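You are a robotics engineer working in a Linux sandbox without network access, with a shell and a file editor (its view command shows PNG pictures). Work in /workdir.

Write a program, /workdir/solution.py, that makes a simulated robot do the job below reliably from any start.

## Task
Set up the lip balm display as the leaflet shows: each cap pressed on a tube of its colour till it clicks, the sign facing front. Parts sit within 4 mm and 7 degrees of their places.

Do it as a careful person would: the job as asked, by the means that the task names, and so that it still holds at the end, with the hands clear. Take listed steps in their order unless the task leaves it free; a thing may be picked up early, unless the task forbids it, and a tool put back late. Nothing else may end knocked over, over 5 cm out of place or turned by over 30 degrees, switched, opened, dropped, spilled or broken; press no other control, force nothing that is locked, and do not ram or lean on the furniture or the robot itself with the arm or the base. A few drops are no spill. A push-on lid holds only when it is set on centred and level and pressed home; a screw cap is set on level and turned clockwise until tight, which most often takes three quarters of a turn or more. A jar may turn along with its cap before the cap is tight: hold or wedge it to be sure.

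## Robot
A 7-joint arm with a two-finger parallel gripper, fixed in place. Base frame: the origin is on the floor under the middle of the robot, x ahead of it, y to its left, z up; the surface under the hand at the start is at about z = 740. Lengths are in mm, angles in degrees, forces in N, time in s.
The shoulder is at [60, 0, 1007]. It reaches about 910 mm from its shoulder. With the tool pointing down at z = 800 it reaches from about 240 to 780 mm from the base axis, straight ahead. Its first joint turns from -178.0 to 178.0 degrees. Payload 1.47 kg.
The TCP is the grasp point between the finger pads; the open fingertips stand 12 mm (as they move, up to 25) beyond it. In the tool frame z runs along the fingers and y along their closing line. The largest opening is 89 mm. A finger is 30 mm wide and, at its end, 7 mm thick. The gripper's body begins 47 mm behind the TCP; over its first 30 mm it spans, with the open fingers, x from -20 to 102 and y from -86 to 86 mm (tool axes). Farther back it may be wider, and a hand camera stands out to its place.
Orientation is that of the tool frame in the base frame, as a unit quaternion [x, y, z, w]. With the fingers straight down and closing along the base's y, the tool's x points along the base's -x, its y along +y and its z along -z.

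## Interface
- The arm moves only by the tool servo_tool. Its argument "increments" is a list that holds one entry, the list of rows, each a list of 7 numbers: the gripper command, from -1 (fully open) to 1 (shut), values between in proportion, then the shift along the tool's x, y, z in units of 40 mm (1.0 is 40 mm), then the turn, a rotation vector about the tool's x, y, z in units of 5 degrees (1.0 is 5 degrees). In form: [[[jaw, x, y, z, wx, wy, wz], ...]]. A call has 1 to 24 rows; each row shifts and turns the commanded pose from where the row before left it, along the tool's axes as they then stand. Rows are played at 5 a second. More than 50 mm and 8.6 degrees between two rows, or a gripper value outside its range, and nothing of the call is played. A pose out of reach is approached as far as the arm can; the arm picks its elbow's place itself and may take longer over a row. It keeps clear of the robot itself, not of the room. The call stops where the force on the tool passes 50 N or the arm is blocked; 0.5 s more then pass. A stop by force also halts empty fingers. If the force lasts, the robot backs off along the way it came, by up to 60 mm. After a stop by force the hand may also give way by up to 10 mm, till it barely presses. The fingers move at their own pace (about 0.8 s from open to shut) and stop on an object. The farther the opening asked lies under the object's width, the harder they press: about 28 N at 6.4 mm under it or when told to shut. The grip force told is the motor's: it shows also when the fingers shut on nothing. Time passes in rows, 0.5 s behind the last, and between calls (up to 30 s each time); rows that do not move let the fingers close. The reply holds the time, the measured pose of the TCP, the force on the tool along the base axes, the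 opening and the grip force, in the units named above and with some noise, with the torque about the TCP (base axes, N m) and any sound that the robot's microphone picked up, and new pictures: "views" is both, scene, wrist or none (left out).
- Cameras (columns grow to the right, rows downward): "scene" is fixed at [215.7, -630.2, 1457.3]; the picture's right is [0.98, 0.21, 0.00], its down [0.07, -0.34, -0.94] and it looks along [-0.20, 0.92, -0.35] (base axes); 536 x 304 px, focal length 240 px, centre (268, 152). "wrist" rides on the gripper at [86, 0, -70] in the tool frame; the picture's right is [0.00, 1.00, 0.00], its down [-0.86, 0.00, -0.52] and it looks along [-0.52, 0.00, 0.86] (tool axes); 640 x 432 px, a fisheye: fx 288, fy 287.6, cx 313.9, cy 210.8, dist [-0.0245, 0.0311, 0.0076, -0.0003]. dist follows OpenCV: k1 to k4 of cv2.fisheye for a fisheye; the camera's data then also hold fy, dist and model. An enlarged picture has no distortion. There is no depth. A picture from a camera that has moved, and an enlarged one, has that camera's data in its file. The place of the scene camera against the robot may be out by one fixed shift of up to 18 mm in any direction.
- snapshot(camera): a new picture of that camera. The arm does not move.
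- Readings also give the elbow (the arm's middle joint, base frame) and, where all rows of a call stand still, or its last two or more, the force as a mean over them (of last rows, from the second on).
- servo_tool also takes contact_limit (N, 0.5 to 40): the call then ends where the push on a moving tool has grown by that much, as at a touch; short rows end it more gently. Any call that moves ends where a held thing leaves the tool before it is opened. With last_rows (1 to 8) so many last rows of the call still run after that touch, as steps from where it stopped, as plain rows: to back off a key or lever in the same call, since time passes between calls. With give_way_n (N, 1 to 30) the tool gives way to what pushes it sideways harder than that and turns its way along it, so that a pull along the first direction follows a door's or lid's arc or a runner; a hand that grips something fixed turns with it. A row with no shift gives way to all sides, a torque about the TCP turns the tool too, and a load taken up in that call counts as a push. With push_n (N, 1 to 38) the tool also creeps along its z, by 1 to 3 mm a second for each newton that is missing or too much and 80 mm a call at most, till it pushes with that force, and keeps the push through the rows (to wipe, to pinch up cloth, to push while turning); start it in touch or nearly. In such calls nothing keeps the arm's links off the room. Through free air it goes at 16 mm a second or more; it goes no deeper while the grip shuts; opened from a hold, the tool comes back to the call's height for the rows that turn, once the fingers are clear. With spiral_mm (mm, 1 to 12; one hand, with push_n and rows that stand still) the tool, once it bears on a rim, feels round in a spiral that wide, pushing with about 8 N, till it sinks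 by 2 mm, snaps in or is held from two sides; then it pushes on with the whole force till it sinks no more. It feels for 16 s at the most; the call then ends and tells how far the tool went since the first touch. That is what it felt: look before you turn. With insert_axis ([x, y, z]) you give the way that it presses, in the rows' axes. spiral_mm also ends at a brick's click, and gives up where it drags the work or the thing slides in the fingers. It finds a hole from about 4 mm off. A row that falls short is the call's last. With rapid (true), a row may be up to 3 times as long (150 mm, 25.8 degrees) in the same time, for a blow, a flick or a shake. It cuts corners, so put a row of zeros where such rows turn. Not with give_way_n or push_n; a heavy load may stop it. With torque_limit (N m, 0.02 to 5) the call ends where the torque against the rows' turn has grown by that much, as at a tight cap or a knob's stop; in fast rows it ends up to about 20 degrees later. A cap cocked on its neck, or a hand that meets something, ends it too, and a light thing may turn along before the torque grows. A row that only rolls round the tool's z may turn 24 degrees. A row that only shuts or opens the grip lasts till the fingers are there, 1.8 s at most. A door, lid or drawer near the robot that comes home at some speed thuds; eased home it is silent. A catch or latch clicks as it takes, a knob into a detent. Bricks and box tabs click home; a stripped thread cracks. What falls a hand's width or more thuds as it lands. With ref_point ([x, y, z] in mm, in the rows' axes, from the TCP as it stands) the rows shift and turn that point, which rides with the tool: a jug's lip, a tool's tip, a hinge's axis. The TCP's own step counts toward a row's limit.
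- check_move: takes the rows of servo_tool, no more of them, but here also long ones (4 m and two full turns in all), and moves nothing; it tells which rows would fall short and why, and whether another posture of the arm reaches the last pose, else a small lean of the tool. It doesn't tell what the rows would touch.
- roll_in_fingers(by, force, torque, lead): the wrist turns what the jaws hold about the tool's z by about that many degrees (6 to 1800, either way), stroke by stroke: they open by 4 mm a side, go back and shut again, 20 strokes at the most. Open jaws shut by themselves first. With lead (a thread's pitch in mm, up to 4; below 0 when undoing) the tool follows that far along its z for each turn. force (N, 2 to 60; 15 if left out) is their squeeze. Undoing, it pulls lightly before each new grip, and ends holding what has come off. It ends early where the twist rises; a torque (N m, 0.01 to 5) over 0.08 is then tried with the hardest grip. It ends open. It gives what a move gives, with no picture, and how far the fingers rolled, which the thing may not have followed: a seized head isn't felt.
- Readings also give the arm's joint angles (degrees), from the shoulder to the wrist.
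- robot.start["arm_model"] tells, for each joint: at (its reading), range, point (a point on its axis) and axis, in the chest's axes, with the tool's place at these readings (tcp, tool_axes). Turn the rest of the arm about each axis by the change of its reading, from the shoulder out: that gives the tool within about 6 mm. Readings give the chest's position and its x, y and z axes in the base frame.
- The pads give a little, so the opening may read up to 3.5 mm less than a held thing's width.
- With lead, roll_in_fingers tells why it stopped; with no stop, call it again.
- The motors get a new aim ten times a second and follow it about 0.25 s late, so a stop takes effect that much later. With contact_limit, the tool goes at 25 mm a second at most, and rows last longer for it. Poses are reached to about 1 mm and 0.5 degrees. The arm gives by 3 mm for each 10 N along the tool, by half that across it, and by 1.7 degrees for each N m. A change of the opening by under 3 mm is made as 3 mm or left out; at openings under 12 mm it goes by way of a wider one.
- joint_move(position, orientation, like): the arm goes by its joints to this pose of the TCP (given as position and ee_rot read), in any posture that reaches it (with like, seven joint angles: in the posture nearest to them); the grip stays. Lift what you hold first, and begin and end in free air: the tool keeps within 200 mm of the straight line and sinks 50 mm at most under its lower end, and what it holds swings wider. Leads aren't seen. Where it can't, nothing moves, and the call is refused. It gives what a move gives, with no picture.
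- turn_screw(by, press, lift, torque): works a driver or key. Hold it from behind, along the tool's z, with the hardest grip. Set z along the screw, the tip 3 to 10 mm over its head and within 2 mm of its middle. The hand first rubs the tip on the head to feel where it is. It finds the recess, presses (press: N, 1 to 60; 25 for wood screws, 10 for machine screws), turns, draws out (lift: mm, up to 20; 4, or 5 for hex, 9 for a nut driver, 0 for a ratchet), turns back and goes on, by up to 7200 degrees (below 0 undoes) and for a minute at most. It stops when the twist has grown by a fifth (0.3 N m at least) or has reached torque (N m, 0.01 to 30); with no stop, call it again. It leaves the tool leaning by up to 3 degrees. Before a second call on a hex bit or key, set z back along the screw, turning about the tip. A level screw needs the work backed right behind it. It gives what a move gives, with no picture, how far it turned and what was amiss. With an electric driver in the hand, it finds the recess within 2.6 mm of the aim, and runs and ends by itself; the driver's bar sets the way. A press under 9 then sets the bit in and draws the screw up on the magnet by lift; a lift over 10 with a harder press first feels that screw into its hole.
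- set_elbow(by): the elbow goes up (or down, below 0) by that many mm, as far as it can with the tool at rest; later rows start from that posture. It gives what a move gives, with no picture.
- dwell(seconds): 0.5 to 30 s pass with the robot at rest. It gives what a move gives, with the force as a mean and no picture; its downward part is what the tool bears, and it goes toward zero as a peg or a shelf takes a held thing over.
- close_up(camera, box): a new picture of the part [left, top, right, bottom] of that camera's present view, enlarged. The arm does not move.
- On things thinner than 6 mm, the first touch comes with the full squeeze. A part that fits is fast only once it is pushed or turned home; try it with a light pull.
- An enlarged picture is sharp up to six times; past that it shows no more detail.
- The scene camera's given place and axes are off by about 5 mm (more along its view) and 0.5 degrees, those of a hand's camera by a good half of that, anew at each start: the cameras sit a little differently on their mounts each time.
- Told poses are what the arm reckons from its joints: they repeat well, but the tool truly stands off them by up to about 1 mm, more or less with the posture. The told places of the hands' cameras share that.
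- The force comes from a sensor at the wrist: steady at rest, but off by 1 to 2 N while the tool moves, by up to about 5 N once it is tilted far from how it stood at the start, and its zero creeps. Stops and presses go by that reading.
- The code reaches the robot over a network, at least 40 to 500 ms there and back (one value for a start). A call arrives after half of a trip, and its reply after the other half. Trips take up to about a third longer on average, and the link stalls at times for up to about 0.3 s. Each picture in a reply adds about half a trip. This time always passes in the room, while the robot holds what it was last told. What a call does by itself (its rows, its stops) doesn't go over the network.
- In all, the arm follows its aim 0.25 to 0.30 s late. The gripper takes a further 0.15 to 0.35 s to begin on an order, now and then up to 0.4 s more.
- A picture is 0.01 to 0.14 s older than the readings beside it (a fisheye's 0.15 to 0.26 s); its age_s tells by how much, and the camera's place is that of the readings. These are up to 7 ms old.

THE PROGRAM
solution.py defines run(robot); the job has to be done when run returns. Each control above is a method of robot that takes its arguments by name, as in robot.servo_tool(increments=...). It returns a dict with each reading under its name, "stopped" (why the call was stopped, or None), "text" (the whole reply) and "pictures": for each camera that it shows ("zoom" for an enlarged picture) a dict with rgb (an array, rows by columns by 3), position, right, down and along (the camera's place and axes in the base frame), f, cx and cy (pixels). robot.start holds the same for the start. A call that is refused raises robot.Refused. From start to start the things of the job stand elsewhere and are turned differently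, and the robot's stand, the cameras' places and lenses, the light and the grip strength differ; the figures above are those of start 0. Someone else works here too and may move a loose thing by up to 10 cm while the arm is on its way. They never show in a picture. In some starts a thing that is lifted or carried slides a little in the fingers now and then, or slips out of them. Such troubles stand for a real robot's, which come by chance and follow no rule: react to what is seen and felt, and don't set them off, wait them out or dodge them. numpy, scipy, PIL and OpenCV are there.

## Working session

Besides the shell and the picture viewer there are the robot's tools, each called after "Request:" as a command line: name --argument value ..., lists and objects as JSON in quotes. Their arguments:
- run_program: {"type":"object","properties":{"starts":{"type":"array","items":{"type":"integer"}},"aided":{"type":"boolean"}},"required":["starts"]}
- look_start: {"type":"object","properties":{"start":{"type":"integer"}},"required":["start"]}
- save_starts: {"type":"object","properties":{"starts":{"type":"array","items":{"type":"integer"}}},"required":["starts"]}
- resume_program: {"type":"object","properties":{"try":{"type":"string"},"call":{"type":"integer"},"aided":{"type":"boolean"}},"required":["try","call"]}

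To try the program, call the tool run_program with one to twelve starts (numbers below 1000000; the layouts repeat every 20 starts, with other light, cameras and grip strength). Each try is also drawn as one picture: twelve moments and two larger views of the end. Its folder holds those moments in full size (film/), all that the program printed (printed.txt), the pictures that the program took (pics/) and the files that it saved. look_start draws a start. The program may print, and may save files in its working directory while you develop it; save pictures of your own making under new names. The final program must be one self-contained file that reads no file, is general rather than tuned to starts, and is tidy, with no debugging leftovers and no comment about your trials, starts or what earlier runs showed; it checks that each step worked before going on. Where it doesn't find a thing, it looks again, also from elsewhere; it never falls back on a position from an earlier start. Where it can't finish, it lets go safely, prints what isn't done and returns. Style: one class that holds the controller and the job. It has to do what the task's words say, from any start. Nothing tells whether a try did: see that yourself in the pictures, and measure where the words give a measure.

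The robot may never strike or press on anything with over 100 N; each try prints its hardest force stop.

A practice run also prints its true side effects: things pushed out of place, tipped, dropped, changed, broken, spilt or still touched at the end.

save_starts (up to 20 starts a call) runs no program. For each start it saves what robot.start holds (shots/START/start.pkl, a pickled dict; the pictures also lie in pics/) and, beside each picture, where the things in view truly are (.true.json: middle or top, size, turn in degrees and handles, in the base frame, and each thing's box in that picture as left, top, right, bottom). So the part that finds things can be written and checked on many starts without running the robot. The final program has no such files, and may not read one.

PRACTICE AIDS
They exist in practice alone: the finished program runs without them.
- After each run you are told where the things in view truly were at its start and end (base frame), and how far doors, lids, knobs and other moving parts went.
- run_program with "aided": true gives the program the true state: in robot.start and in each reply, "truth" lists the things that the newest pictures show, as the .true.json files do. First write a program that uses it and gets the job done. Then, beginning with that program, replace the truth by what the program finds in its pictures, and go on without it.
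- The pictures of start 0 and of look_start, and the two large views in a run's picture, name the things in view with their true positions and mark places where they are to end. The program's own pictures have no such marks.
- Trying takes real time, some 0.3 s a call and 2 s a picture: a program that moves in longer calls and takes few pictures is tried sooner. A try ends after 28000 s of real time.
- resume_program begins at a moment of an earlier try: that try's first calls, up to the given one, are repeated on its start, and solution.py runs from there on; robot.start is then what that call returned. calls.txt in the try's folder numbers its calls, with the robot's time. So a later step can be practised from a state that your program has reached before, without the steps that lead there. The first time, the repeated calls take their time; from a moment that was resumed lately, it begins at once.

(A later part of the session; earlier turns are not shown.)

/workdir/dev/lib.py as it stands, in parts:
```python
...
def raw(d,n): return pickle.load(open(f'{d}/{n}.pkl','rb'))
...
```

```bash
cd /workdir && ls -la . src dev runs && cat src/10_head.py src/20_shapes.py
```

```text
.:
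total 40
drwxr-xr-x  8 agent agent 4096 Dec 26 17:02 .
drwxr-xr-x 22 root  root  4096 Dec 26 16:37 ..
drwxr-xr-x  2 agent agent 4096 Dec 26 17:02 dev
drwxr-xr-x  2 agent agent 4096 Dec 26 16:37 pics
drwxr-xr-x 16 agent agent 4096 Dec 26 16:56 runs
drwxr-xr-x 22 agent agent 4096 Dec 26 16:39 shots
-rw-r--r--  1 agent agent 5036 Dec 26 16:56 solution.py
drwxr-xr-x  2 agent agent 4096 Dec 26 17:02 src
drwxr-xr-x  3 agent agent 4096 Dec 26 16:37 start0

dev:
total 19880
drwxr-xr-x 2 agent agent    4096 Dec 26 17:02 .
drwxr-xr-x 8 agent agent    4096 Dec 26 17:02 ..
-rw-r--r-- 1 agent agent    2688 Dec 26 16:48 ba.py
-rw-r--r-- 1 agent agent    3404 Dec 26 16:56 base_explore.py
-rw-r--r-- 1 agent agent    1596 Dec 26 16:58 col.py
-rw-r--r-- 1 agent agent    1060 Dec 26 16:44 geo.py
-rw-r--r-- 1 agent agent 3541036 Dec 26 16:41 leaf.png
-rw-r--r-- 1 agent agent    1460 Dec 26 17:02 lib.py
-rw-r--r-- 1 agent agent 1688541 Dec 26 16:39 m_scene_0.png
-rw-r--r-- 1 agent agent 1615008 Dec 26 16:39 m_scene_12.png
-rw-r--r-- 1 agent agent  536567 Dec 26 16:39 m_scene_18.png
-rw-r--r-- 1 agent agent 1662251 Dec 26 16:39 m_scene_6.png
-rw-r--r-- 1 agent agent 2552377 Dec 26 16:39 m_wrist_0.png
-rw-r--r-- 1 agent agent 2468093 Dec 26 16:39 m_wrist_12.png
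-rw-r--r-- 1 agent agent  853751 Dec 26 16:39 m_wrist_18.png
-rw-r--r-- 1 agent agent 2581763 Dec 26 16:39 m_wrist_6.png
-rw-r--r-- 1 agent agent    1043 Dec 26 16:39 mont.py
-rw-r--r-- 1 agent agent    1430 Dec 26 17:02 mounts.pkl
-rw-r--r-- 1 agent agent 2782086 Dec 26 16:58 out.png
-rw-r--r-- 1 agent agent     559 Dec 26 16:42 show.py
-rw-r--r-- 1 agent agent     980 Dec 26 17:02 t1.py
-rw-r--r-- 1 agent agent     679 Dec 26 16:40 tr.py
-rw-r--r-- 1 agent agent    1670 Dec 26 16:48 vis.py

runs:
total 64
drwxr-xr-x 16 agent agent 4096 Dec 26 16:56 .
drwxr-xr-x  8 agent agent 4096 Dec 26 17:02 ..
drwxr-xr-x  3 agent agent 4096 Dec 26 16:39 002_start1
drwxr-xr-x  4 agent agent 4096 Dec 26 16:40 003_start0
drwxr-xr-x  4 agent agent 4096 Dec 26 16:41 004_start0
drwxr-xr-x  4 agent agent 4096 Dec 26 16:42 005_start0
drwxr-xr-x  4 agent agent 4096 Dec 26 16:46 006_start0
drwxr-xr-x  4 agent agent 4096 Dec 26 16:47 007_start0
drwxr-xr-x  4 agent agent 4096 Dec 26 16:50 008_start0
drwxr-xr-x  4 agent agent 4096 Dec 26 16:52 009_start0
drwxr-xr-x  4 agent agent 4096 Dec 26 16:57 010_start22
drwxr-xr-x  4 agent agent 4096 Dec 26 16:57 010_start24
drwxr-xr-x  4 agent agent 4096 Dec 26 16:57 010_start28
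drwxr-xr-x  4 agent agent 4096 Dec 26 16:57 010_start33
drwxr-xr-x  4 agent agent 4096 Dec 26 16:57 010_start37
drwxr-xr-x  4 agent agent 4096 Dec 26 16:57 010_start46

src:
total 32
drwxr-xr-x 2 agent agent  4096 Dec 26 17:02 .
drwxr-xr-x 8 agent agent  4096 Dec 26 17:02 ..
-rw-r--r-- 1 agent agent  3293 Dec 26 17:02 10_head.py
-rw-r--r-- 1 agent agent  6084 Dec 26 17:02 20_shapes.py
-rw-r--r-- 1 agent agent 11585 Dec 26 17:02 30_vision.py
"""Sets up the lip balm display in the order of its leaflet.

Parts are found by fitting their outlines to close-ups of the wrist camera, whose mount is first
calibrated on the stand. Each part is measured again in the fingers, in the same picture as the
place that it goes to, and is then set in by touch.

Poses are 4 x 4 matrices, lengths mm, angles degrees. A part's frame lies in the middle of its foot
with z along its height. Stand and sign face their -y; a post's slot opens to its +x.
"""
from types import SimpleNamespace

import cv2
import numpy as np
from scipy.optimize import least_squares
from scipy.spatial.transform import Rotation

# The kit
TABLE = 740.0
COLUMNS = {"mint": -45.0, "rose": 0.0, "honey": 45.0}   # the stand's x, as the leaflet shows
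ROWS = {"back": (1.8, 52.0), "front": (-45.3, 30.0)}    # the stand's y, and the step's height
STEP_Y = -23.0
TUBE_HOLE, TUBE_DEPTH = 8.7, 20.0
POST_X, POST_Y, POST_HOLE, POST_DEPTH = 68.1, 49.9, 7.35, 30.0
SHOULDER_OF_TUBE = 49.0
SLOT_DEPTH = 50.0
SIZE = {"stand": (176.0, 140.0, 52.0), "tube": (15.2, 15.2, 62.0), "cap": (17.1, 17.1, 18.0),
        "post": (14.0, 14.0, 125.0), "sign": (132.0, 3.0, 70.0)}
RESTS_AT = {"stand": 0.0, "tube": 5.0, "cap": 8.0, "post": 4.0, "sign": 6.0}   # in its holder
HELD_UP_TO = {"stand": 0.0, "tube": 20.0, "cap": 0.0, "post": 18.0, "sign": 18.0}

# The robot
SHOULDER = np.array([60.0, 0.0, 1007.0])
FINGERTIP = 25.0   # beyond the TCP, at small openings
FULL_OPENING = 89.0
UP = np.array([0.0, 0.0, 1.0])


# ---------------------------------------------------------------- poses

def wrap(angle):
    return (angle + 180.0) % 360.0 - 180.0


def heading(vector):
    return np.degrees(np.arctan2(vector[1], vector[0]))


def along(angle):
    return np.array([np.cos(np.radians(angle)), np.sin(np.radians(angle)), 0.0])


def unit(vector):
    return vector / np.maximum(np.linalg.norm(vector, axis=-1, keepdims=True), 1e-9)


def pose(shift=(0, 0, 0), turn=(0, 0, 0)):
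    """A pose from a shift and a rotation vector."""
    matrix = np.eye(4)
    matrix[:3, :3] = Rotation.from_rotvec(np.radians(turn)).as_matrix()
    matrix[:3, 3] = shift
    return matrix


def upright(point, yaw=0.0):
    return pose(point, (0, 0, yaw))


def hand_pose(point, yaw, pitch=0.0):
    """Fingers down, the camera's side toward yaw; pitch raises that side."""
    return upright(point, yaw) @ pose(turn=(180, 0, 0)) @ pose(turn=(0, pitch, 0))


def hand_yaw(hand):
    return heading(hand[:3, 1]) + 90.0


def inverse(matrix):
    return np.linalg.inv(matrix)


def apply(matrix, points):
    return np.asarray(points, float) @ matrix[:3, :3].T + matrix[:3, 3]


def shifted(matrix, shift):
    return pose(shift) @ matrix


def raised(matrix, height):
    return shifted(matrix, height * UP)


def turn_of(matrix):
    return np.degrees(Rotation.from_matrix(matrix[:3, :3]).as_rotvec())


def lean_of(matrix):
    return np.degrees(np.arccos(np.clip(matrix[2, 2], -1, 1)))


def gap(a, b):
    """The level distance between two poses."""
    return np.linalg.norm(a[:2, 3] - b[:2, 3])


def grid(*axes):
    return np.stack(np.meshgrid(*axes, indexing="ij"), -1).reshape(-1, len(axes))


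def span(half, step):
    count = int(np.ceil(half / step))
    return np.arange(-count, count + 1) * step


# ---------------------------------------------------------------- shapes of the parts

def ring(centre, radius, count):
    """Points, tangents and outward normals of a level circle."""
    out = np.array([along(a) for a in np.arange(count) * 360.0 / count])
    return np.asarray(centre) + radius * out, np.cross(UP, out), out


def segment(a, b, count):
    a, b = np.asarray(a, float), np.asarray(b, float)
    return a + np.outer((np.arange(count) + 0.5) / count, b - a), np.tile(unit(b - a), (count, 1))


def polyline(corners, spacing):
    return [segment(a, b, max(3, int(np.linalg.norm(np.subtract(a, b)) / spacing)))
            for a, b in zip(corners, corners[1:])]


def round_edges(rings, sides, eye):
    """Visible edges of a turned part; rings are (radius, z, faces), faces being 'side',
    'top' (all round, seen from above), 'foot' (from below) or 'far' (the half turned away)."""
    edges = []
    for radius, z, faces in rings:
        points, tangents, out = ring((0, 0, z), radius, 36)
        near = ((eye - points) * out).sum(1) > 0
        seen = (("side" in faces) & near | ("far" in faces and eye[2] > z) & ~near
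                | ("top" in faces and eye[2] > z) | ("foot" in faces and eye[2] < z))
        edges.append((points[seen], tangents[seen]))
    distance = np.hypot(*eye[:2])
    for radius, low, high, count in sides:
        if distance > radius and distance > 0.1 * abs(eye[2]):
            for side in (-1, 1):
                foot = radius * along(heading(eye) + side * np.degrees(np.arccos(radius / distance)))
                edges.append(segment(foot + low * UP, foot + high * UP, count))
    return edges


def box_edges(low, high, eye, counts):
    """Visible edges of a box, with counts points on those along x, y and z."""
    limits, edges = np.array([low, high], float), []
    for axis in range(3):
        others = [(axis + 1) % 3, (axis + 2) % 3]
        for sides in ((0, 0), (0, 1), (1, 0), (1, 1)):
            ends = limits.copy()
            ends[:, others] = limits[sides, others]
            if ((eye - ends[0])[others] * (2 * np.array(sides) - 1) > 0).any():
                edges.append(segment(ends[0], ends[1], counts[axis]))
    return edges


def stand_edges(eye):
    edges = [ring((x, y, z), TUBE_HOLE, 20)[:2] for x in COLUMNS.values() for y, z in ROWS.values()]
    (wide, deep, top), low = np.array(SIZE["stand"]) / (2, 2, 1), ROWS["front"][1]
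    square = POST_HOLE * np.array([(-1, -1, 0), (1, -1, 0), (1, 1, 0), (-1, 1, 0), (-1, -1, 0)])
    for side in (-1, 1):
        edges += polyline(square + (side * POST_X, POST_Y, top), 2.4)
        if side * eye[0] < wide:
            edges += polyline([(side * wide, STEP_Y, top), (side * wide, deep, top)], 5)
            edges += polyline([(side * wide, -deep, low), (side * wide, -45, low)], 5)
    if eye[1] < deep:
        edges += polyline([(-wide, deep, top), (wide, deep, top)], 5)
    if eye[1] > -deep:
        edges += polyline([(-wide, -deep, low), (wide, -deep, low)], 5)
    return edges


def post_edges(eye):
    half, top, lip, back = SIZE["post"][0] / 2, SIZE["post"][2], 2.0, 1.0
    edges = box_edges((-half, -half, 0), (half, half, top), eye, (10, 10, 14))
    edges = [(p[keep], t[keep]) for p, t in edges
             for keep in [(p[:, 2] < top) | (p[:, 0] < half) | (abs(p[:, 1]) > lip)]]
    if eye[2] > top:
        edges += polyline([(half, -lip, top), (back, -lip, top), (back, lip, top), (half, lip, top)], 1)
    if eye[0] > half:
        edges += [segment((half, y, top - SLOT_DEPTH), (half, y, top), 8) for y in (-lip, lip)]
    return edges


def outline(kind, eye):
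    """Points and tangents of the edges that show from eye, all in the part's frame."""
    wide, deep, top = np.array(SIZE[kind]) / (2, 2, 1)
    if kind == "tube":
        edges = round_edges([(7.3, 0.3, "side foot"), (wide, 7.5, "side"), (6.7, SHOULDER_OF_TUBE, "side"),
                             (5.8, top, "top")], [(wide, 9, 47, 14), (6.7, 52, 61, 5)], eye)
    elif kind == "cap":
        edges = round_edges([(wide, 0, "side foot"), (wide - 0.3, top - 0.4, "far" if eye[2] > top else "side")],
                            [(wide, 1, top - 2, 8)], eye)
    elif kind == "post":
        edges = post_edges(eye)
    elif kind == "sign":
        edges = box_edges((-wide, -deep, 0), (wide, deep, top), eye, (24, 6, 14))
    else:
        edges = stand_edges(eye)
    return np.vstack([e[0] for e in edges]), np.vstack([e[1] for e in edges])


def skin(kind, colour, eye):
    """{colour: points} of the part's faces that show from eye, in its frame."""
    wide, deep, top = np.array(SIZE[kind]) / (2, 2, 1)
    if kind == "stand":
        return {"brown": grid([-75, -22, 22, 75], [-12, 22], [top]),
                "dark": grid(list(COLUMNS.values()), [ROWS["back"][0]], [top])}
    if kind == "sign":
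        face = grid(span(55, 22), [0], [20, 40, 62])
        return {"mint" if eye[1] < 0 else "wood": face} if abs(eye[1]) > 30 else {"wood": grid(span(55, 11), [0], [top])}
    flank = np.array([0.85 * wide * along(heading(eye) + a) for a in (-50, -15, 15, 50)])
    lid = ring((0, 0, top), 0.55 * wide, 8)[0]
    if kind == "post":
        return {"wood": np.vstack([flank + z * UP for z in (30, 50, 70, 90, 110)])}
    heights = (24, 34, 44) if kind == "tube" else (4, 9, 14)
    faces = [lid] if eye[2] > top else []
    if np.hypot(*eye[:2]) > 0.35 * abs(eye[2] - top) or not faces:
        faces += [flank + z * UP for z in heights]
    return {colour: np.vstack(faces)}


def finger_boxes(opening):
    """The boxes (low, high) of the fingers and their links in the tool frame."""
    half = opening / 2
    reach = FINGERTIP - 13.0 * (opening / FULL_OPENING) ** 3
    boxes = []
    for x, inner, outer, near, far in ((15.5, 0.0, 7.5, -45, 0), (11, 7, 14, -50, -18), (18, -1, 28, -72, -40)):
        boxes += [((-x, half + inner, reach + near), (x, half + outer, reach + far)),
                  ((-x, -half - outer, reach + near), (x, -half - inner, reach + far))]
    return np.array(boxes + [((-40, -56, -150), (40, 56, -47))], float)
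```

```bash
cd /workdir && cat src/30_vision.py dev/lib.py dev/t1.py dev/show.py
```

```text
# ---------------------------------------------------------------- pictures

def table_colour(rgb):
    """The colour of the bare table, which serves as white."""
    pixels = rgb[::3, ::3].reshape(-1, 3) + 1.0
    tint = np.log(pixels[:, ::2] / pixels[:, 1:2])
    white, limit = np.array([0.05, -0.08]), 0.2
    for _ in range(4):
        grey = (np.linalg.norm(tint - white, axis=1) < limit) & (pixels[:, 1] > np.median(pixels[:, 1]))
        if grey.sum() < 50:
            return np.full(3, pixels[:, 1].mean())
        white, limit = np.median(tint[grey], 0), 0.08
    return np.median(pixels[grey], 0)


def make_view(picture, mount, white, hand, opening):
    """A picture with its camera's pose put right by mount, and the hand that stands in it."""
    left, _, right = np.linalg.svd(np.array([picture["right"], picture["down"], picture["along"]]).T)
    told = pose(picture["position"])
    told[:3, :3] = left @ right
    return SimpleNamespace(
        told=told, camera=told @ mount, hand=hand, opening=opening, cache={},
        focal=np.array([picture["f"], picture.get("fy", picture["f"])]),
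        centre=np.array([picture["cx"], picture["cy"]]), fisheye=picture.get("dist"),
        image=(picture["rgb"] / white).astype(np.float32))


def project(view, points, camera=None):
    camera = view.camera if camera is None else camera
    local = (np.asarray(points, float) - camera[:3, 3]) @ camera[:3, :3]
    if view.fisheye is None:
        return local[..., :2] / np.maximum(local[..., 2:], 1.0) * view.focal + view.centre
    angle = np.arctan2(np.linalg.norm(local[..., :2], axis=-1, keepdims=True), local[..., 2:])
    bent = angle * (1 + sum(k * np.minimum(angle, 1.4) ** (2 * i + 2) for i, k in enumerate(view.fisheye)))
    return unit(local[..., :2]) * bent * view.focal + view.centre


def pixels_per_mm(view, point):
    return view.focal[0] / np.linalg.norm(np.asarray(point) - view.camera[:3, 3])


def sample(image, pixels, outside=0.0):
    """The image at an array of pixels (..., 2)."""
    flat = pixels.reshape(-1, 2).astype(np.float32)
    rows = np.resize(flat, (len(flat) // 1024 + 1, 1024, 2))
    values = cv2.remap(image, rows, None, cv2.INTER_LINEAR, borderValue=(outside,) * 4)
    return values.reshape(-1, *image.shape[2:])[:len(flat)].reshape(*pixels.shape[:-1], *image.shape[2:])


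def hidden(view, points):
    """Which points lie outside the picture or behind the hand."""
    to_hand = inverse(view.hand)
    eye = apply(to_hand, view.camera[:3, 3])
    rays = (apply(to_hand, points) - eye)[:, None, None]
    crossings = (finger_boxes(view.opening) - eye) / np.where(abs(rays) < 1e-9, 1e-9, rays)
    enters, leaves = crossings.min(2).max(2), crossings.max(2).min(2)
    pixels, size = project(view, points), np.array(view.image.shape[1::-1])
    return ((enters < leaves) & (enters < 0.97) & (leaves > 0)).any(1) | ((pixels < 4) | (pixels > size - 5)).any(1)


def colour_map(view, colour):
    """1 where the picture has that colour."""
    if "hsv" not in view.cache:
        view.cache["hsv"] = cv2.split(cv2.cvtColor(cv2.GaussianBlur(view.image, (0, 0), 0.8), cv2.COLOR_RGB2HSV))
    if colour not in view.cache:
        hue, strength, value = view.cache["hsv"]

        def tint(low, high, least, most=1.0):
            return (hue > low) & (hue < high) & (strength > least) & (strength <= most) & (value > 0.1)
        masks = {"mint": lambda: tint(112, 172, 0.13), "rose": lambda: tint(305, 356, 0.12),
                 "honey": lambda: tint(37, 62, 0.53) | tint(42, 62, 0.3),
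                 "wood": lambda: tint(29, 50, 0.24, 0.6), "brown": lambda: tint(12, 31, 0.33),
                 "dark": lambda: value < 0.3}
        view.cache[colour] = masks[colour]().astype(np.float32)
    return view.cache[colour]


def edge_map(view, blur):
    """How strongly an edge runs through each pixel, as (cos, sin) of twice its normal's angle."""
    blur = max(0.7, round(blur * 2) / 2)
    if blur not in view.cache:
        smooth = cv2.GaussianBlur(view.image, (0, 0), 0.6 * blur)
        scale = 0.3 * blur / (smooth.mean(2, keepdims=True) + 0.2)
        gx, gy = cv2.Sobel(smooth, -1, 1, 0) * scale, cv2.Sobel(smooth, -1, 0, 1) * scale
        tensor = cv2.GaussianBlur(np.dstack([(gx * gx - gy * gy).sum(2), (2 * gx * gy).sum(2),
                                             (gx * gx + gy * gy).sum(2)]), (0, 0), 0.6 * blur)
        size = np.sqrt(tensor[..., 2:])
        view.cache[blur] = np.ascontiguousarray(tensor[..., :2] / (size + 1e-4) / (size + 0.15))
    return view.cache[blur]


def seen_edges(view, part, place):
    """The part's outline at that place: its points in its own frame and in the base frame, and
    their normals in the picture."""
    local, tangents = outline(part.kind, apply(inverse(place), view.camera[:3, 3]))
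    keep = local[:, 2] >= part.sunk
    local, tangents = local[keep], tangents[keep]
    points = apply(place, local)
    run = unit(project(view, apply(place, local + 0.2 * tangents)) - project(view, points))
    return local, points, run[:, ::-1] * (1, -1)


def colour_share(view, part, place, shifts):
    """How much of the part's skin shows its colour, for each shift of the place."""
    faces = skin(part.kind, part.colour, apply(inverse(place), view.camera[:3, 3]))
    return np.mean([sample(colour_map(view, colour), project(view, apply(place, points) + shifts[:, None])).mean(1)
                    for colour, points in faces.items()], 0)


def scan(view, part, places, shifts, step, count):
    """The count best (score, pose) among all shifts of the places, well apart from one another."""
    found = []
    for place in places:
        middle = shifts.mean(0)
        place, moves = shifted(place, middle), shifts - middle
        colours = colour_share(view, part, place, moves)
        likely = np.argsort(-colours)[:2500]
        likely = likely[colours[likely] > 0.3]
        if not len(likely):
            continue
        _, points, normals = seen_edges(view, part, place)
        thin = slice(None, None, max(1, len(points) // 100))
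        doubled = np.stack([normals[:, 0] ** 2 - normals[:, 1] ** 2, 2 * normals.prod(1)], 1)[thin]
        edges = edge_map(view, 0.6 * step * pixels_per_mm(view, points.mean(0)))
        fits = (sample(edges, project(view, points[thin] + moves[likely, None])) * doubled).sum(2).mean(1)
        scores = fits + 0.3 * colours[likely]
        for _ in range(count):
            best = scores.argmax()
            if scores[best] > 0:
                found.append((scores[best], shifted(place, moves[likely[best]])))
            scores[np.linalg.norm(moves[likely] - moves[likely[best]], axis=1) < 3 * step] = 0
    return sorted(found, key=lambda item: -item[0])[:count]


def match_edges(view, part, place, reach):
    """For the outline's visible points: the nearest clear edge within reach (mm) in the picture."""
    local, points, normals = seen_edges(view, part, place)
    visible = ~hidden(view, points)
    local, points, normals = local[visible], points[visible], normals[visible]
    scale = pixels_per_mm(view, apply(place, local.mean(0)) if len(local) else place[:3, 3])
    reach = max(reach * scale, 1.5)
    steps = span(reach + 2, 0.5)
    pixels = project(view, points)
    across = normals[:, None, None] * steps[:, None, None]
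    beside = (normals[:, ::-1] * (1, -1))[:, None, None] * span(1.5, 0.75)[:, None]
    profile = sample(view.image, pixels[:, None, None] + across + beside, np.nan).mean(2)
    rise = np.linalg.norm(profile[:, 4:] - profile[:, :-4], axis=2)
    rise = np.nan_to_num(rise / (profile.mean(2).mean(1, keepdims=True) + 0.2))
    before, here, after = rise[:, :-2], rise[:, 1:-1], rise[:, 2:]
    offsets = steps[3:-3] + 0.25 * (before - after) / np.minimum(before - 2 * here + after, -1e-9)
    peaks = (here >= before) & (here > after) & (here > 0.045)
    merit = np.where(peaks, np.minimum(here, 0.5) ** 0.7 * np.exp(-np.where(peaks, offsets / reach, 0) ** 2), 0)
    best = (np.arange(len(local)), merit.argmax(1))
    found = peaks[best]
    offset = np.where(found, offsets[best], np.inf)
    return SimpleNamespace(local=local[found], normals=normals[found], weight=np.minimum(here[best][found] / 0.2, 1),
                           pixels=pixels[found] + normals[found] * offset[found, None], scale=scale,
                           share=(abs(offset) < max(0.9, 0.3 * scale)).sum() / max(len(local), 12),
                           visible=visible.mean())


def edge_errors(view, matches, place, camera=None):
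    """How far (mm) the outline lies from the edges that were matched."""
    apart = project(view, apply(place, matches.local), camera) - matches.pixels
    return (apart * matches.normals).sum(1) / matches.scale


def refine(view, part, place, play, frame=None, reaches=(2.0, 1.2, 0.7, 0.5)):
    """Fits the pose to the picture's edges. play tells how far it may shift along and turn about
    the axes of frame (by default, level axes at its own origin). Returns pose and quality."""
    frame = pose(place[:3, 3]) if frame is None else frame
    within, play, change = inverse(frame) @ place, np.asarray(play, float), np.zeros(6)

    def placed(by):
        return frame @ pose(*np.split(by * play, 2)) @ within
    for reach in reaches:
        matches = match_edges(view, part, placed(change), reach)
        if len(matches.local) < 8:
            return place, 0.0
        for _ in range(3):
            errors = edge_errors(view, matches, placed(change))
            slopes = np.stack([(edge_errors(view, matches, placed(change + 1e-3 * axis)) - errors) / 1e-3
                               for axis in np.eye(6)], 1)
            weights = matches.weight / (1 + (errors / max(0.3 * reach, 0.4 / matches.scale)) ** 2) / 0.3 ** 2
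            change -= np.linalg.solve(slopes.T * weights @ slopes + np.eye(6), slopes.T * weights @ errors + change)
    place = placed(change)
    matches = match_edges(view, part, place, reaches[-1])
    colour = colour_share(view, part, place, np.zeros((1, 3)))[0]
    return place, matches.share * min(1.0, 0.4 + colour) * min(1.0, matches.visible / 0.3)


def locate(view, part, places, shifts, step, play, frame=None, count=3):
    """The best (pose, quality) of the part among all shifts of the places."""
    fits = [refine(view, part, place, play, frame, (1.2 * step, 0.7 * step, 0.7, 0.5))
            for _, place in scan(view, part, places, shifts, step, count)]
    return max(fits, key=lambda fit: fit[1], default=(places[0], 0.0))


def calibrate(views, stand):
    """The camera's true pose in its told frame, and the stand's pose, from views on all sides."""
    matches = []
    for view in views:
        place, quality = locate(view, stand, [stand.pose @ upright((0, 0, 0), a) for a in span(3, 1.5)],
                                grid(span(16, 2), span(16, 2), [0]), 2, (5, 5, 5, 0.5, 0.5, 3), count=2)
        if quality > 0.5:
            matches.append((view, match_edges(view, stand, place, 0.5), place))
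    if len(matches) < 3 or max(gap(m[2], matches[0][2]) for m in matches) > 16:
        return None

    def unpack(x):
        return pose(x[:3], x[3:6]), stand.pose @ upright((x[6], x[7], 0), x[8])

    def errors(x):
        mount, place = unpack(x)
        return np.concatenate([edge_errors(view, found, place, view.told @ mount) for view, found, _ in matches]
                              + [x[:6] * (0.2, 0.2, 0.2, 2, 2, 2)])
    result = least_squares(errors, np.zeros(9), loss="soft_l1", f_scale=0.5)
    return unpack(result.x) if np.median(abs(result.fun)) < 0.5 else None

import pickle,glob,time,sys
for f in ('10_head','20_shapes','30_vision'): exec(compile(open(f'/workdir/src/{f}.py').read(),f,'exec'))
np.set_printoptions(precision=2,suppress=True,linewidth=200)
def Part(kind,colour=None,pose=None,sunk=0): return SimpleNamespace(kind=kind,colour=colour,pose=pose,sunk=sunk)
def raw(d,n): return pickle.load(open(f'{d}/{n}.pkl','rb'))
def getview(d,n,mount=np.eye(4),white=None):
    r=raw(d,n); pic=list(r['pics'].values())[0]; H=pose(r['p']); H[:3,:3]=r['R']
    if white is None: white=table_colour(pic['rgb'])
    return make_view(pic,mount,white,H,r['o']['gripper_width'])
def draw(view,items,im=None):
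    im=np.clip(view.image[...,::-1]*150,0,255).astype(np.uint8).copy() if im is None else im
    for part,place in items:
        _,P,_=seen_edges(view,part,place); h=hidden(view,P)
        for a,k in zip(project(view,P),h):
            if abs(a).max()<5000: cv2.circle(im,tuple(np.round(a*8).astype(int)),8,(255,128,0) if k else (0,0,255),-1,cv2.LINE_AA,shift=3)
    return im
def sheet(ims,k=3,size=640,name='dev/out.png'):
    ims=[cv2.copyMakeBorder(i,0,max(0,640-i.shape[0]),0,max(0,640-i.shape[1]),0) for i in ims]
    ims=[cv2.resize(i,(size,size),interpolation=cv2.INTER_AREA) for i in ims]
    while len(ims)%k: ims.append(ims[0]*0)
    cv2.imwrite(name,np.vstack([np.hstack(ims[i:i+k]) for i in range(0,len(ims),k)]))
def desc(P): return f'{P[:3,3].round(2)} yaw {heading(P[:3,0]):.2f} lean {lean_of(P):.2f}'
exec(open('dev/lib.py').read())
M={}
for s in [22,24,28,33,37,46]:
    d=f'runs/010_start{s}'; T=raw(d,'sur1')['truth']; S=[t for t in T if 'stand' in t['name']][0]
    v=getview(d,'sur1'); white=table_colour(list(raw(d,'sur1')['pics'].values())[0]['rgb'])
    t=time.time(); st=Part('stand')
    P,q=locate(v,st,[upright((S['centre'][0]+20,S['centre'][1]-10,740),a) for a in range(0,360,6)],grid(span(50,4),span(50,4),[0]),4,(10,10,3,.01,.01,5))
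    print(s,S['centre'],S['yaw'],desc(P),round(q,2),round(time.time()-t,2))
    P[2,3]=740; st.pose=P; t=time.time()
    V=[getview(d,'cal%d'%i,white=white) for i in range(4)]
    m,P=calibrate(V,st); M[s]=(m,white)
    print('   mount',m[:3,3],turn_of(m),desc(P),round(time.time()-t,2))
    for i in range(4):
        v=getview(d,'cal%d'%i,m,white); p,q=refine(v,st,P,(3,3,2,.01,.01,2)); print('      ',(p-P)[:3,3],round(heading(p[:3,0])-heading(P[:3,0]),2),round(q,2),end='')
    print()
pickle.dump(M,open('dev/mounts.pkl','wb'))
import pickle,cv2,numpy as np,sys,glob
def load(d,n):
    p=pickle.load(open(f'{d}/{n}.pkl','rb')); return list(p['pics'].values())[0]
if __name__=='__main__':
    d=sys.argv[1]
    if d=='last': d=sorted(glob.glob('runs/*_start*'))[-1]
    ims=[load(d,n)['rgb'][...,::-1] for n in sys.argv[2:]]
    ims=[cv2.copyMakeBorder(i,0,640-i.shape[0],0,640-i.shape[1],0) for i in ims]
    k=3 if len(ims)>4 or len(ims)==3 else 2
    while len(ims)%k: ims.append(ims[0]*0)
    cv2.imwrite('dev/out.png',np.vstack([np.hstack(ims[i:i+k]) for i in range(0,len(ims),k)]))
```

```bash
cd /workdir && cat dev/base_explore.py; cat solution.py | tail -80
```

```text
import numpy as np, cv2, pickle
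from scipy.spatial.transform import Rotation as Rot
def wrap(a): return (a+180)%360-180
def down(phi, pitch=0.0):
    "phi: heading of +x_tool (camera side); pitch>0: camera side up"
    return (Rot.from_euler('z',phi,degrees=True)*Rot.from_euler('x',180,degrees=True)*Rot.from_euler('y',pitch,degrees=True)).as_matrix()
def az(p): return np.degrees(np.arctan2(p[1],p[0]-60))
class X:
    def __init__(s,robot):
        s.r=robot; s.jaw=-1.0; s.n=0; s.upd(robot.start)
    def upd(s,o):
        s.o=o; s.p=np.array(o['position'],float); s.R=Rot.from_quat(o['ee_rot']).as_matrix(); return o
    def phi(s,R): return np.degrees(np.arctan2(R[0,1],-R[1,1]))
    def rows(s,p,R,step=40,ang=7):
        p=np.array(p,float)
        f0,f1=s.phi(s.R),s.phi(R)
        q=s.o['joint angles'][6] if 'joint angles' in s.o else 0; q0=q+wrap(az(s.p)-f0-q); df=(az(p)-wrap(az(p)-f1))-(az(s.p)-q0)
        t0=Rot.from_matrix(down(f0).T@s.R).as_rotvec(); t1=Rot.from_matrix(down(f1).T@R).as_rotvec()
        d=p-s.p
        n=max(1,int(np.ceil(max(np.linalg.norm(d)/step,np.hypot(df,np.degrees(np.linalg.norm(t1-t0)))/ang))))
        out=[];Rc=s.R
        for i in range(1,n+1):
            Rn=down(f0+df*i/n)@Rot.from_rotvec(t0+(t1-t0)*i/n).as_matrix()
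            out.append([s.jaw,*(Rc.T@d/n/40),*(np.degrees(Rot.from_matrix(Rc.T@Rn).as_rotvec())/5)])
            Rc=Rn
        return [[float(v) for v in r] for r in out]
    def go(s,p,R=None,step=40,quiet=False,**k):
        R=s.R if R is None else R
        rows=s.rows(p,R,step)
        for i in range(0,len(rows),24):
            o=s.upd(s.r.servo_tool(increments=[rows[i:i+24]],**k))
            if o['stopped']: print('STOP',o['stopped']);break
        if not quiet: print('go',np.round(p,1),'err',(s.p-p).round(1),np.round(np.degrees(Rot.from_matrix(s.R.T@R).as_rotvec()),2),o['joint angles'],'F',o['wrist_force'],'w',o['gripper_width'],o['time_s'])
        return o
    def grip(s,w):
        s.jaw=float(np.clip(1-2*w/89,-1,1)); o=s.upd(s.r.servo_tool(increments=[[[s.jaw,0,0,0,0,0,0]]*3]))
        print('grip',w,o['gripper_width'],o['grip_force'],o['wrist_force'],s.p); return o
    def save(s,o,name):
        d={c:dict(p) for c,p in o['pictures'].items()}
        pickle.dump({'pics':d,'p':s.p,'R':s.R,'truth':o.get('truth'),'o':{k:v for k,v in s.o.items() if k not in('pictures',)}},open(name+'.pkl','wb'))
    def snap(s,name,cam='wrist'):
        o=s.r.snapshot(camera=cam); s.save(o,name); return o
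    def zoom(s,name,box,cam='wrist'):
        o=s.r.close_up(camera=cam,box=box); s.save(o,name); return o
    def look(s,target,phi,dist,pitch=0,**k):
        R=down(phi,pitch); ax=R@np.array([-0.5176,0,0.8556])
        c=np.array(target,float)-ax*dist
        return s.go(c-R@np.array([86,0,-70]),R,**k)
    def zoomat(s,name,half,c=(314,211)):
        return s.zoom(name,[c[0]-half,c[1]-half,c[0]+half,c[1]+half])

    def box(s,P,rad):
        c=s.p+s.R@[86,0,-70]; M=s.R@np.array([[0,1,0],[-.8556,0,-.5176],[-.5176,0,.8556]]).T
        q=(np.array(P,float)-c)@M; r=np.hypot(q[0],q[1]); th=np.arctan2(r,q[2]); uv=np.array([314,211])+288*th*q[:2]/r
        h=288*np.arctan(rad/np.linalg.norm(q))
        return [int(max(0,uv[0]-h)),int(max(0,uv[1]-h)),int(min(640,uv[0]+h)),int(min(432,uv[1]+h))]
    def zw(s,name,P,rad):
        try: return s.zoom(name,s.box(P,rad))
        except s.r.Refused as e: print(name,e)
def down(phi, pitch=0.0):
    "phi: heading of +x_tool (camera side); pitch>0: camera side up"
    return (Rot.from_euler('z',phi,degrees=True)*Rot.from_euler('x',180,degrees=True)*Rot.from_euler('y',pitch,degrees=True)).as_matrix()
def az(p): return np.degrees(np.arctan2(p[1],p[0]-60))
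class X:
    def __init__(s,robot):
        s.r=robot; s.jaw=-1.0; s.n=0; s.upd(robot.start)
    def upd(s,o):
        s.o=o; s.p=np.array(o['position'],float); s.R=Rot.from_quat(o['ee_rot']).as_matrix(); return o
    def phi(s,R): return np.degrees(np.arctan2(R[0,1],-R[1,1]))
    def rows(s,p,R,step=40,ang=7):
        p=np.array(p,float)
        f0,f1=s.phi(s.R),s.phi(R)
        q=s.o['joint angles'][6] if 'joint angles' in s.o else 0; q0=q+wrap(az(s.p)-f0-q); df=(az(p)-wrap(az(p)-f1))-(az(s.p)-q0)
        t0=Rot.from_matrix(down(f0).T@s.R).as_rotvec(); t1=Rot.from_matrix(down(f1).T@R).as_rotvec()
        d=p-s.p
        n=max(1,int(np.ceil(max(np.linalg.norm(d)/step,np.hypot(df,np.degrees(np.linalg.norm(t1-t0)))/ang))))
        out=[];Rc=s.R
        for i in range(1,n+1):
            Rn=down(f0+df*i/n)@Rot.from_rotvec(t0+(t1-t0)*i/n).as_matrix()
            out.append([s.jaw,*(Rc.T@d/n/40),*(np.degrees(Rot.from_matrix(Rc.T@Rn).as_rotvec())/5)])
            Rc=Rn
        return [[float(v) for v in r] for r in out]
    def go(s,p,R=None,step=40,quiet=False,**k):
        R=s.R if R is None else R
        rows=s.rows(p,R,step)
        for i in range(0,len(rows),24):
            o=s.upd(s.r.servo_tool(increments=[rows[i:i+24]],**k))
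            if o['stopped']: print('STOP',o['stopped']);break
        if not quiet: print('go',np.round(p,1),'err',(s.p-p).round(1),np.round(np.degrees(Rot.from_matrix(s.R.T@R).as_rotvec()),2),o['joint angles'],'F',o['wrist_force'],'w',o['gripper_width'],o['time_s'])
        return o
    def grip(s,w):
        s.jaw=float(np.clip(1-2*w/89,-1,1)); o=s.upd(s.r.servo_tool(increments=[[[s.jaw,0,0,0,0,0,0]]*3]))
        print('grip',w,o['gripper_width'],o['grip_force'],o['wrist_force'],s.p); return o
    def save(s,o,name):
        d={c:dict(p) for c,p in o['pictures'].items()}
        pickle.dump({'pics':d,'p':s.p,'R':s.R,'truth':o.get('truth'),'o':{k:v for k,v in s.o.items() if k not in('pictures',)}},open(name+'.pkl','wb'))
    def snap(s,name,cam='wrist'):
        o=s.r.snapshot(camera=cam); s.save(o,name); return o
    def zoom(s,name,box,cam='wrist'):
        o=s.r.close_up(camera=cam,box=box); s.save(o,name); return o
    def look(s,target,phi,dist,pitch=0,**k):
        R=down(phi,pitch); ax=R@np.array([-0.5176,0,0.8556])
        c=np.array(target,float)-ax*dist
        return s.go(c-R@np.array([86,0,-70]),R,**k)
    def zoomat(s,name,half,c=(314,211)):
        return s.zoom(name,[c[0]-half,c[1]-half,c[0]+half,c[1]+half])

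    def box(s,P,rad):
        c=s.p+s.R@[86,0,-70]; M=s.R@np.array([[0,1,0],[-.8556,0,-.5176],[-.5176,0,.8556]]).T
        q=(np.array(P,float)-c)@M; r=np.hypot(q[0],q[1]); th=np.arctan2(r,q[2]); uv=np.array([314,211])+288*th*q[:2]/r
        h=288*np.arctan(rad/np.linalg.norm(q))
        return [int(max(0,uv[0]-h)),int(max(0,uv[1]-h)),int(min(640,uv[0]+h)),int(min(432,uv[1]+h))]
    def zw(s,name,P,rad):
        try: return s.zoom(name,s.box(P,rad))
        except s.r.Refused as e: print(name,e)
def run(robot):
    x=X(robot); T=list(robot.start['truth'])
    def pol(a,r,z): return np.array([60+r*np.cos(np.radians(a)),r*np.sin(np.radians(a)),z])
    def get(n): return [np.array(t['centre']) for t in T if n in t['name']]
    x.jaw=1-2*30/89
    a=az(x.p); x.go([x.p[0],x.p[1],1090],x.R,quiet=True); x.go(pol(a,380,1080),down(a),quiet=True)
    x.upd(robot.set_elbow(by=200)); print(x.o['joint angles'])
    x.go(pol(a,330,1080),down(a,38),quiet=True); x.snap('sur0')
    S=get('stand')[0]; a=az(S)
    x.go(pol(a,330,1080),down(a,38)); T=x.snap('sur1')['truth']
    for t in T:
        if t['name'] in('leaflet','sign holder','display stand') : print(t['name'],t['centre'],t['size'],t['yaw'],t['tilt'],t['foot_top_z'])
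    tubes,caps,posts,sign=get('lip balm'),get('balm cap'),get('sign post'),get('display sign')
    x.zw('z_stand',S,130)
    for n,L in(('tubes',tubes),('caps',caps),('posts',posts)):
        if L: x.zw('z_'+n,np.mean(L,0),110)
    for i,(q,d,pt) in enumerate([(-120,270,0),(-40,230,0),(40,250,25),(120,230,0)]):
        x.look(S+[0,0,20],a-q,d,pt,quiet=True); x.zw('cal%d'%i,S+[0,0,20],115)
    def hover(n,P,z,phi,rad):
        x.go([x.p[0],x.p[1],930],down(x.phi(x.R)),quiet=True); x.go([P[0],P[1],930],down(phi),quiet=True); x.go([P[0],P[1],z],down(phi),quiet=True); x.zw(n,P,rad)
    for i in(0,1,2): hover('h_tube%d'%i,tubes[i]+[0,0,20],865,az(tubes[i])+90*(i-1),55)
    for i in(0,1,2): hover('h_cap%d'%i,caps[i],830,az(caps[i])+100,55)
    x.go([x.p[0],x.p[1],930],x.R,quiet=True)
    if posts and np.hypot(posts[0][0]-60,posts[0][1])<680: hover('h_post',posts[0]+[0,0,40],930,az(posts[0])+75,60)
```

```bash
cd /workdir && python -c "
exec(open('dev/lib.py').read())
r=raw('runs/010_start22','sur1')
for t in r['truth']: print(t)
print(r['o'])
" | cut -c1-420; nproc; free -g
```

```text
{'name': 'display stand', 'centre': [520.0, 234.0, 766.0], 'size': [176.0, 140.0, 52.0], 'yaw': -46.0, 'tilt': 0, 'foot_top_z': [740.0, 792.0]}
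{'name': 'mint lip balm', 'centre': [348.0, 297.0, 776.0], 'size': [15.0, 15.0, 62.0], 'yaw': -131.0, 'tilt': 0, 'foot_top_z': [745.0, 807.0]}
{'name': 'rose lip balm', 'centre': [286.0, 324.0, 776.0], 'size': [15.0, 15.0, 62.0], 'yaw': -106.0, 'tilt': 0, 'foot_top_z': [745.0, 807.0]}
{'name': 'honey lip balm', 'centre': [381.0, 357.0, 776.0], 'size': [15.0, 15.0, 62.0], 'yaw': -81.0, 'tilt': 0, 'foot_top_z': [745.0, 807.0]}
{'name': 'mint lip balm', 'centre': [301.0, 281.0, 776.0], 'size': [15.0, 15.0, 62.0], 'yaw': -56.0, 'tilt': 0, 'foot_top_z': [745.0, 807.0]}
{'name': 'rose lip balm', 'centre': [396.0, 313.0, 776.0], 'size': [15.0, 15.0, 62.0], 'yaw': -31.0, 'tilt': 0, 'foot_top_z': [745.0, 807.0]}
{'name': 'honey lip balm', 'centre': [333.0, 341.0, 776.0], 'size': [15.0, 15.0, 62.0], 'yaw': -6.0, 'tilt': 0, 'foot_top_z': [745.0, 807.0]}
{'name': 'sign post', 'centre': [701.0, 168.0, 806.0], 'size': [14.0, 14.0, 125.0], 'yaw': -60.0, 'tilt': 0, 'foot_top_z': [744.0, 869.0]}
{'name': 'sign post', 'centre': [731.0, 116.0, 806.0], 'size': [14.0, 14.0, 125.0], 'yaw': -150.0, 'tilt': 0, 'foot_top_z': [744.0, 869.0]}
{'name': 'display sign', 'centre': [748.0, 160.0, 781.0], 'size': [132.0, 3.0, 70.0], 'yaw': -60.0, 'tilt': 4, 'foot_top_z': [746.0, 816.0]}
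{'name': 'balm cap', 'centre': [511.0, 76.0, 748.0], 'size': [17.0, 17.0, 18.0], 'yaw': 102.0, 'tilt': 90, 'foot_top_z': [737.0, 759.0]}
{'name': 'balm cap', 'centre': [658.0, 34.0, 757.0], 'size': [17.0, 17.0, 18.0], 'yaw': 118.0, 'tilt': 0, 'foot_top_z': [748.0, 766.0]}
{'name': 'balm cap', 'centre': [614.0, 10.0, 757.0], 'size': [17.0, 17.0, 18.0], 'yaw': 118.0, 'tilt': 0, 'foot_top_z': [748.0, 766.0]}
{'name': 'balm cap', 'centre': [637.0, 74.0, 757.0], 'size': [17.0, 17.0, 18.0], 'yaw': 118.0, 'tilt': 0, 'foot_top_z': [748.0, 766.0]}
{'name': 'balm cap', 'centre': [593.0, 50.0, 757.0], 'size': [17.0, 17.0, 18.0], 'yaw': 118.0, 'tilt': 0, 'foot_top_z': [748.0, 766.0]}
{'name': 'balm cap', 'centre': [570.0, -14.0, 757.0], 'size': [17.0, 17.0, 18.0], 'yaw': 118.0, 'tilt': 0, 'foot_top_z': [748.0, 766.0]}
{'stopped': None, 'text': "time_s: 12.0\nposition: [353.2, 150.1, 1081.0]\nee_rot: [0.919, 0.222, 0.317, -0.077]\nwrist_force: [0.1, -0.7, -1.0]\nmoment: [0.12, -0.07, 0.07]\ngripper_width: 30.4\ngrip_force: 0.0\njoint angles: [25.5, -61.5, 1.2, 158.5, 2.2, 44.9, -1.7]\nelbow: [-149.9, -99.0, 1193.0]\njoints allow a turn about the tool's z of: [140.0, -220.0]\nchest position: [-0.0, 0.2, 1006.9]\nchest axes: [[1.0, 0
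2
               total        used        free      shared  buff/cache   available
Mem:               3           0           3           0           0           3
Swap:              0           0           0
```

```bash
cd /workdir && python dev/show.py runs/010_start22 sur1 z_tubes z_caps z_posts h_tube0 h_cap0
```

```text
(no output)
```

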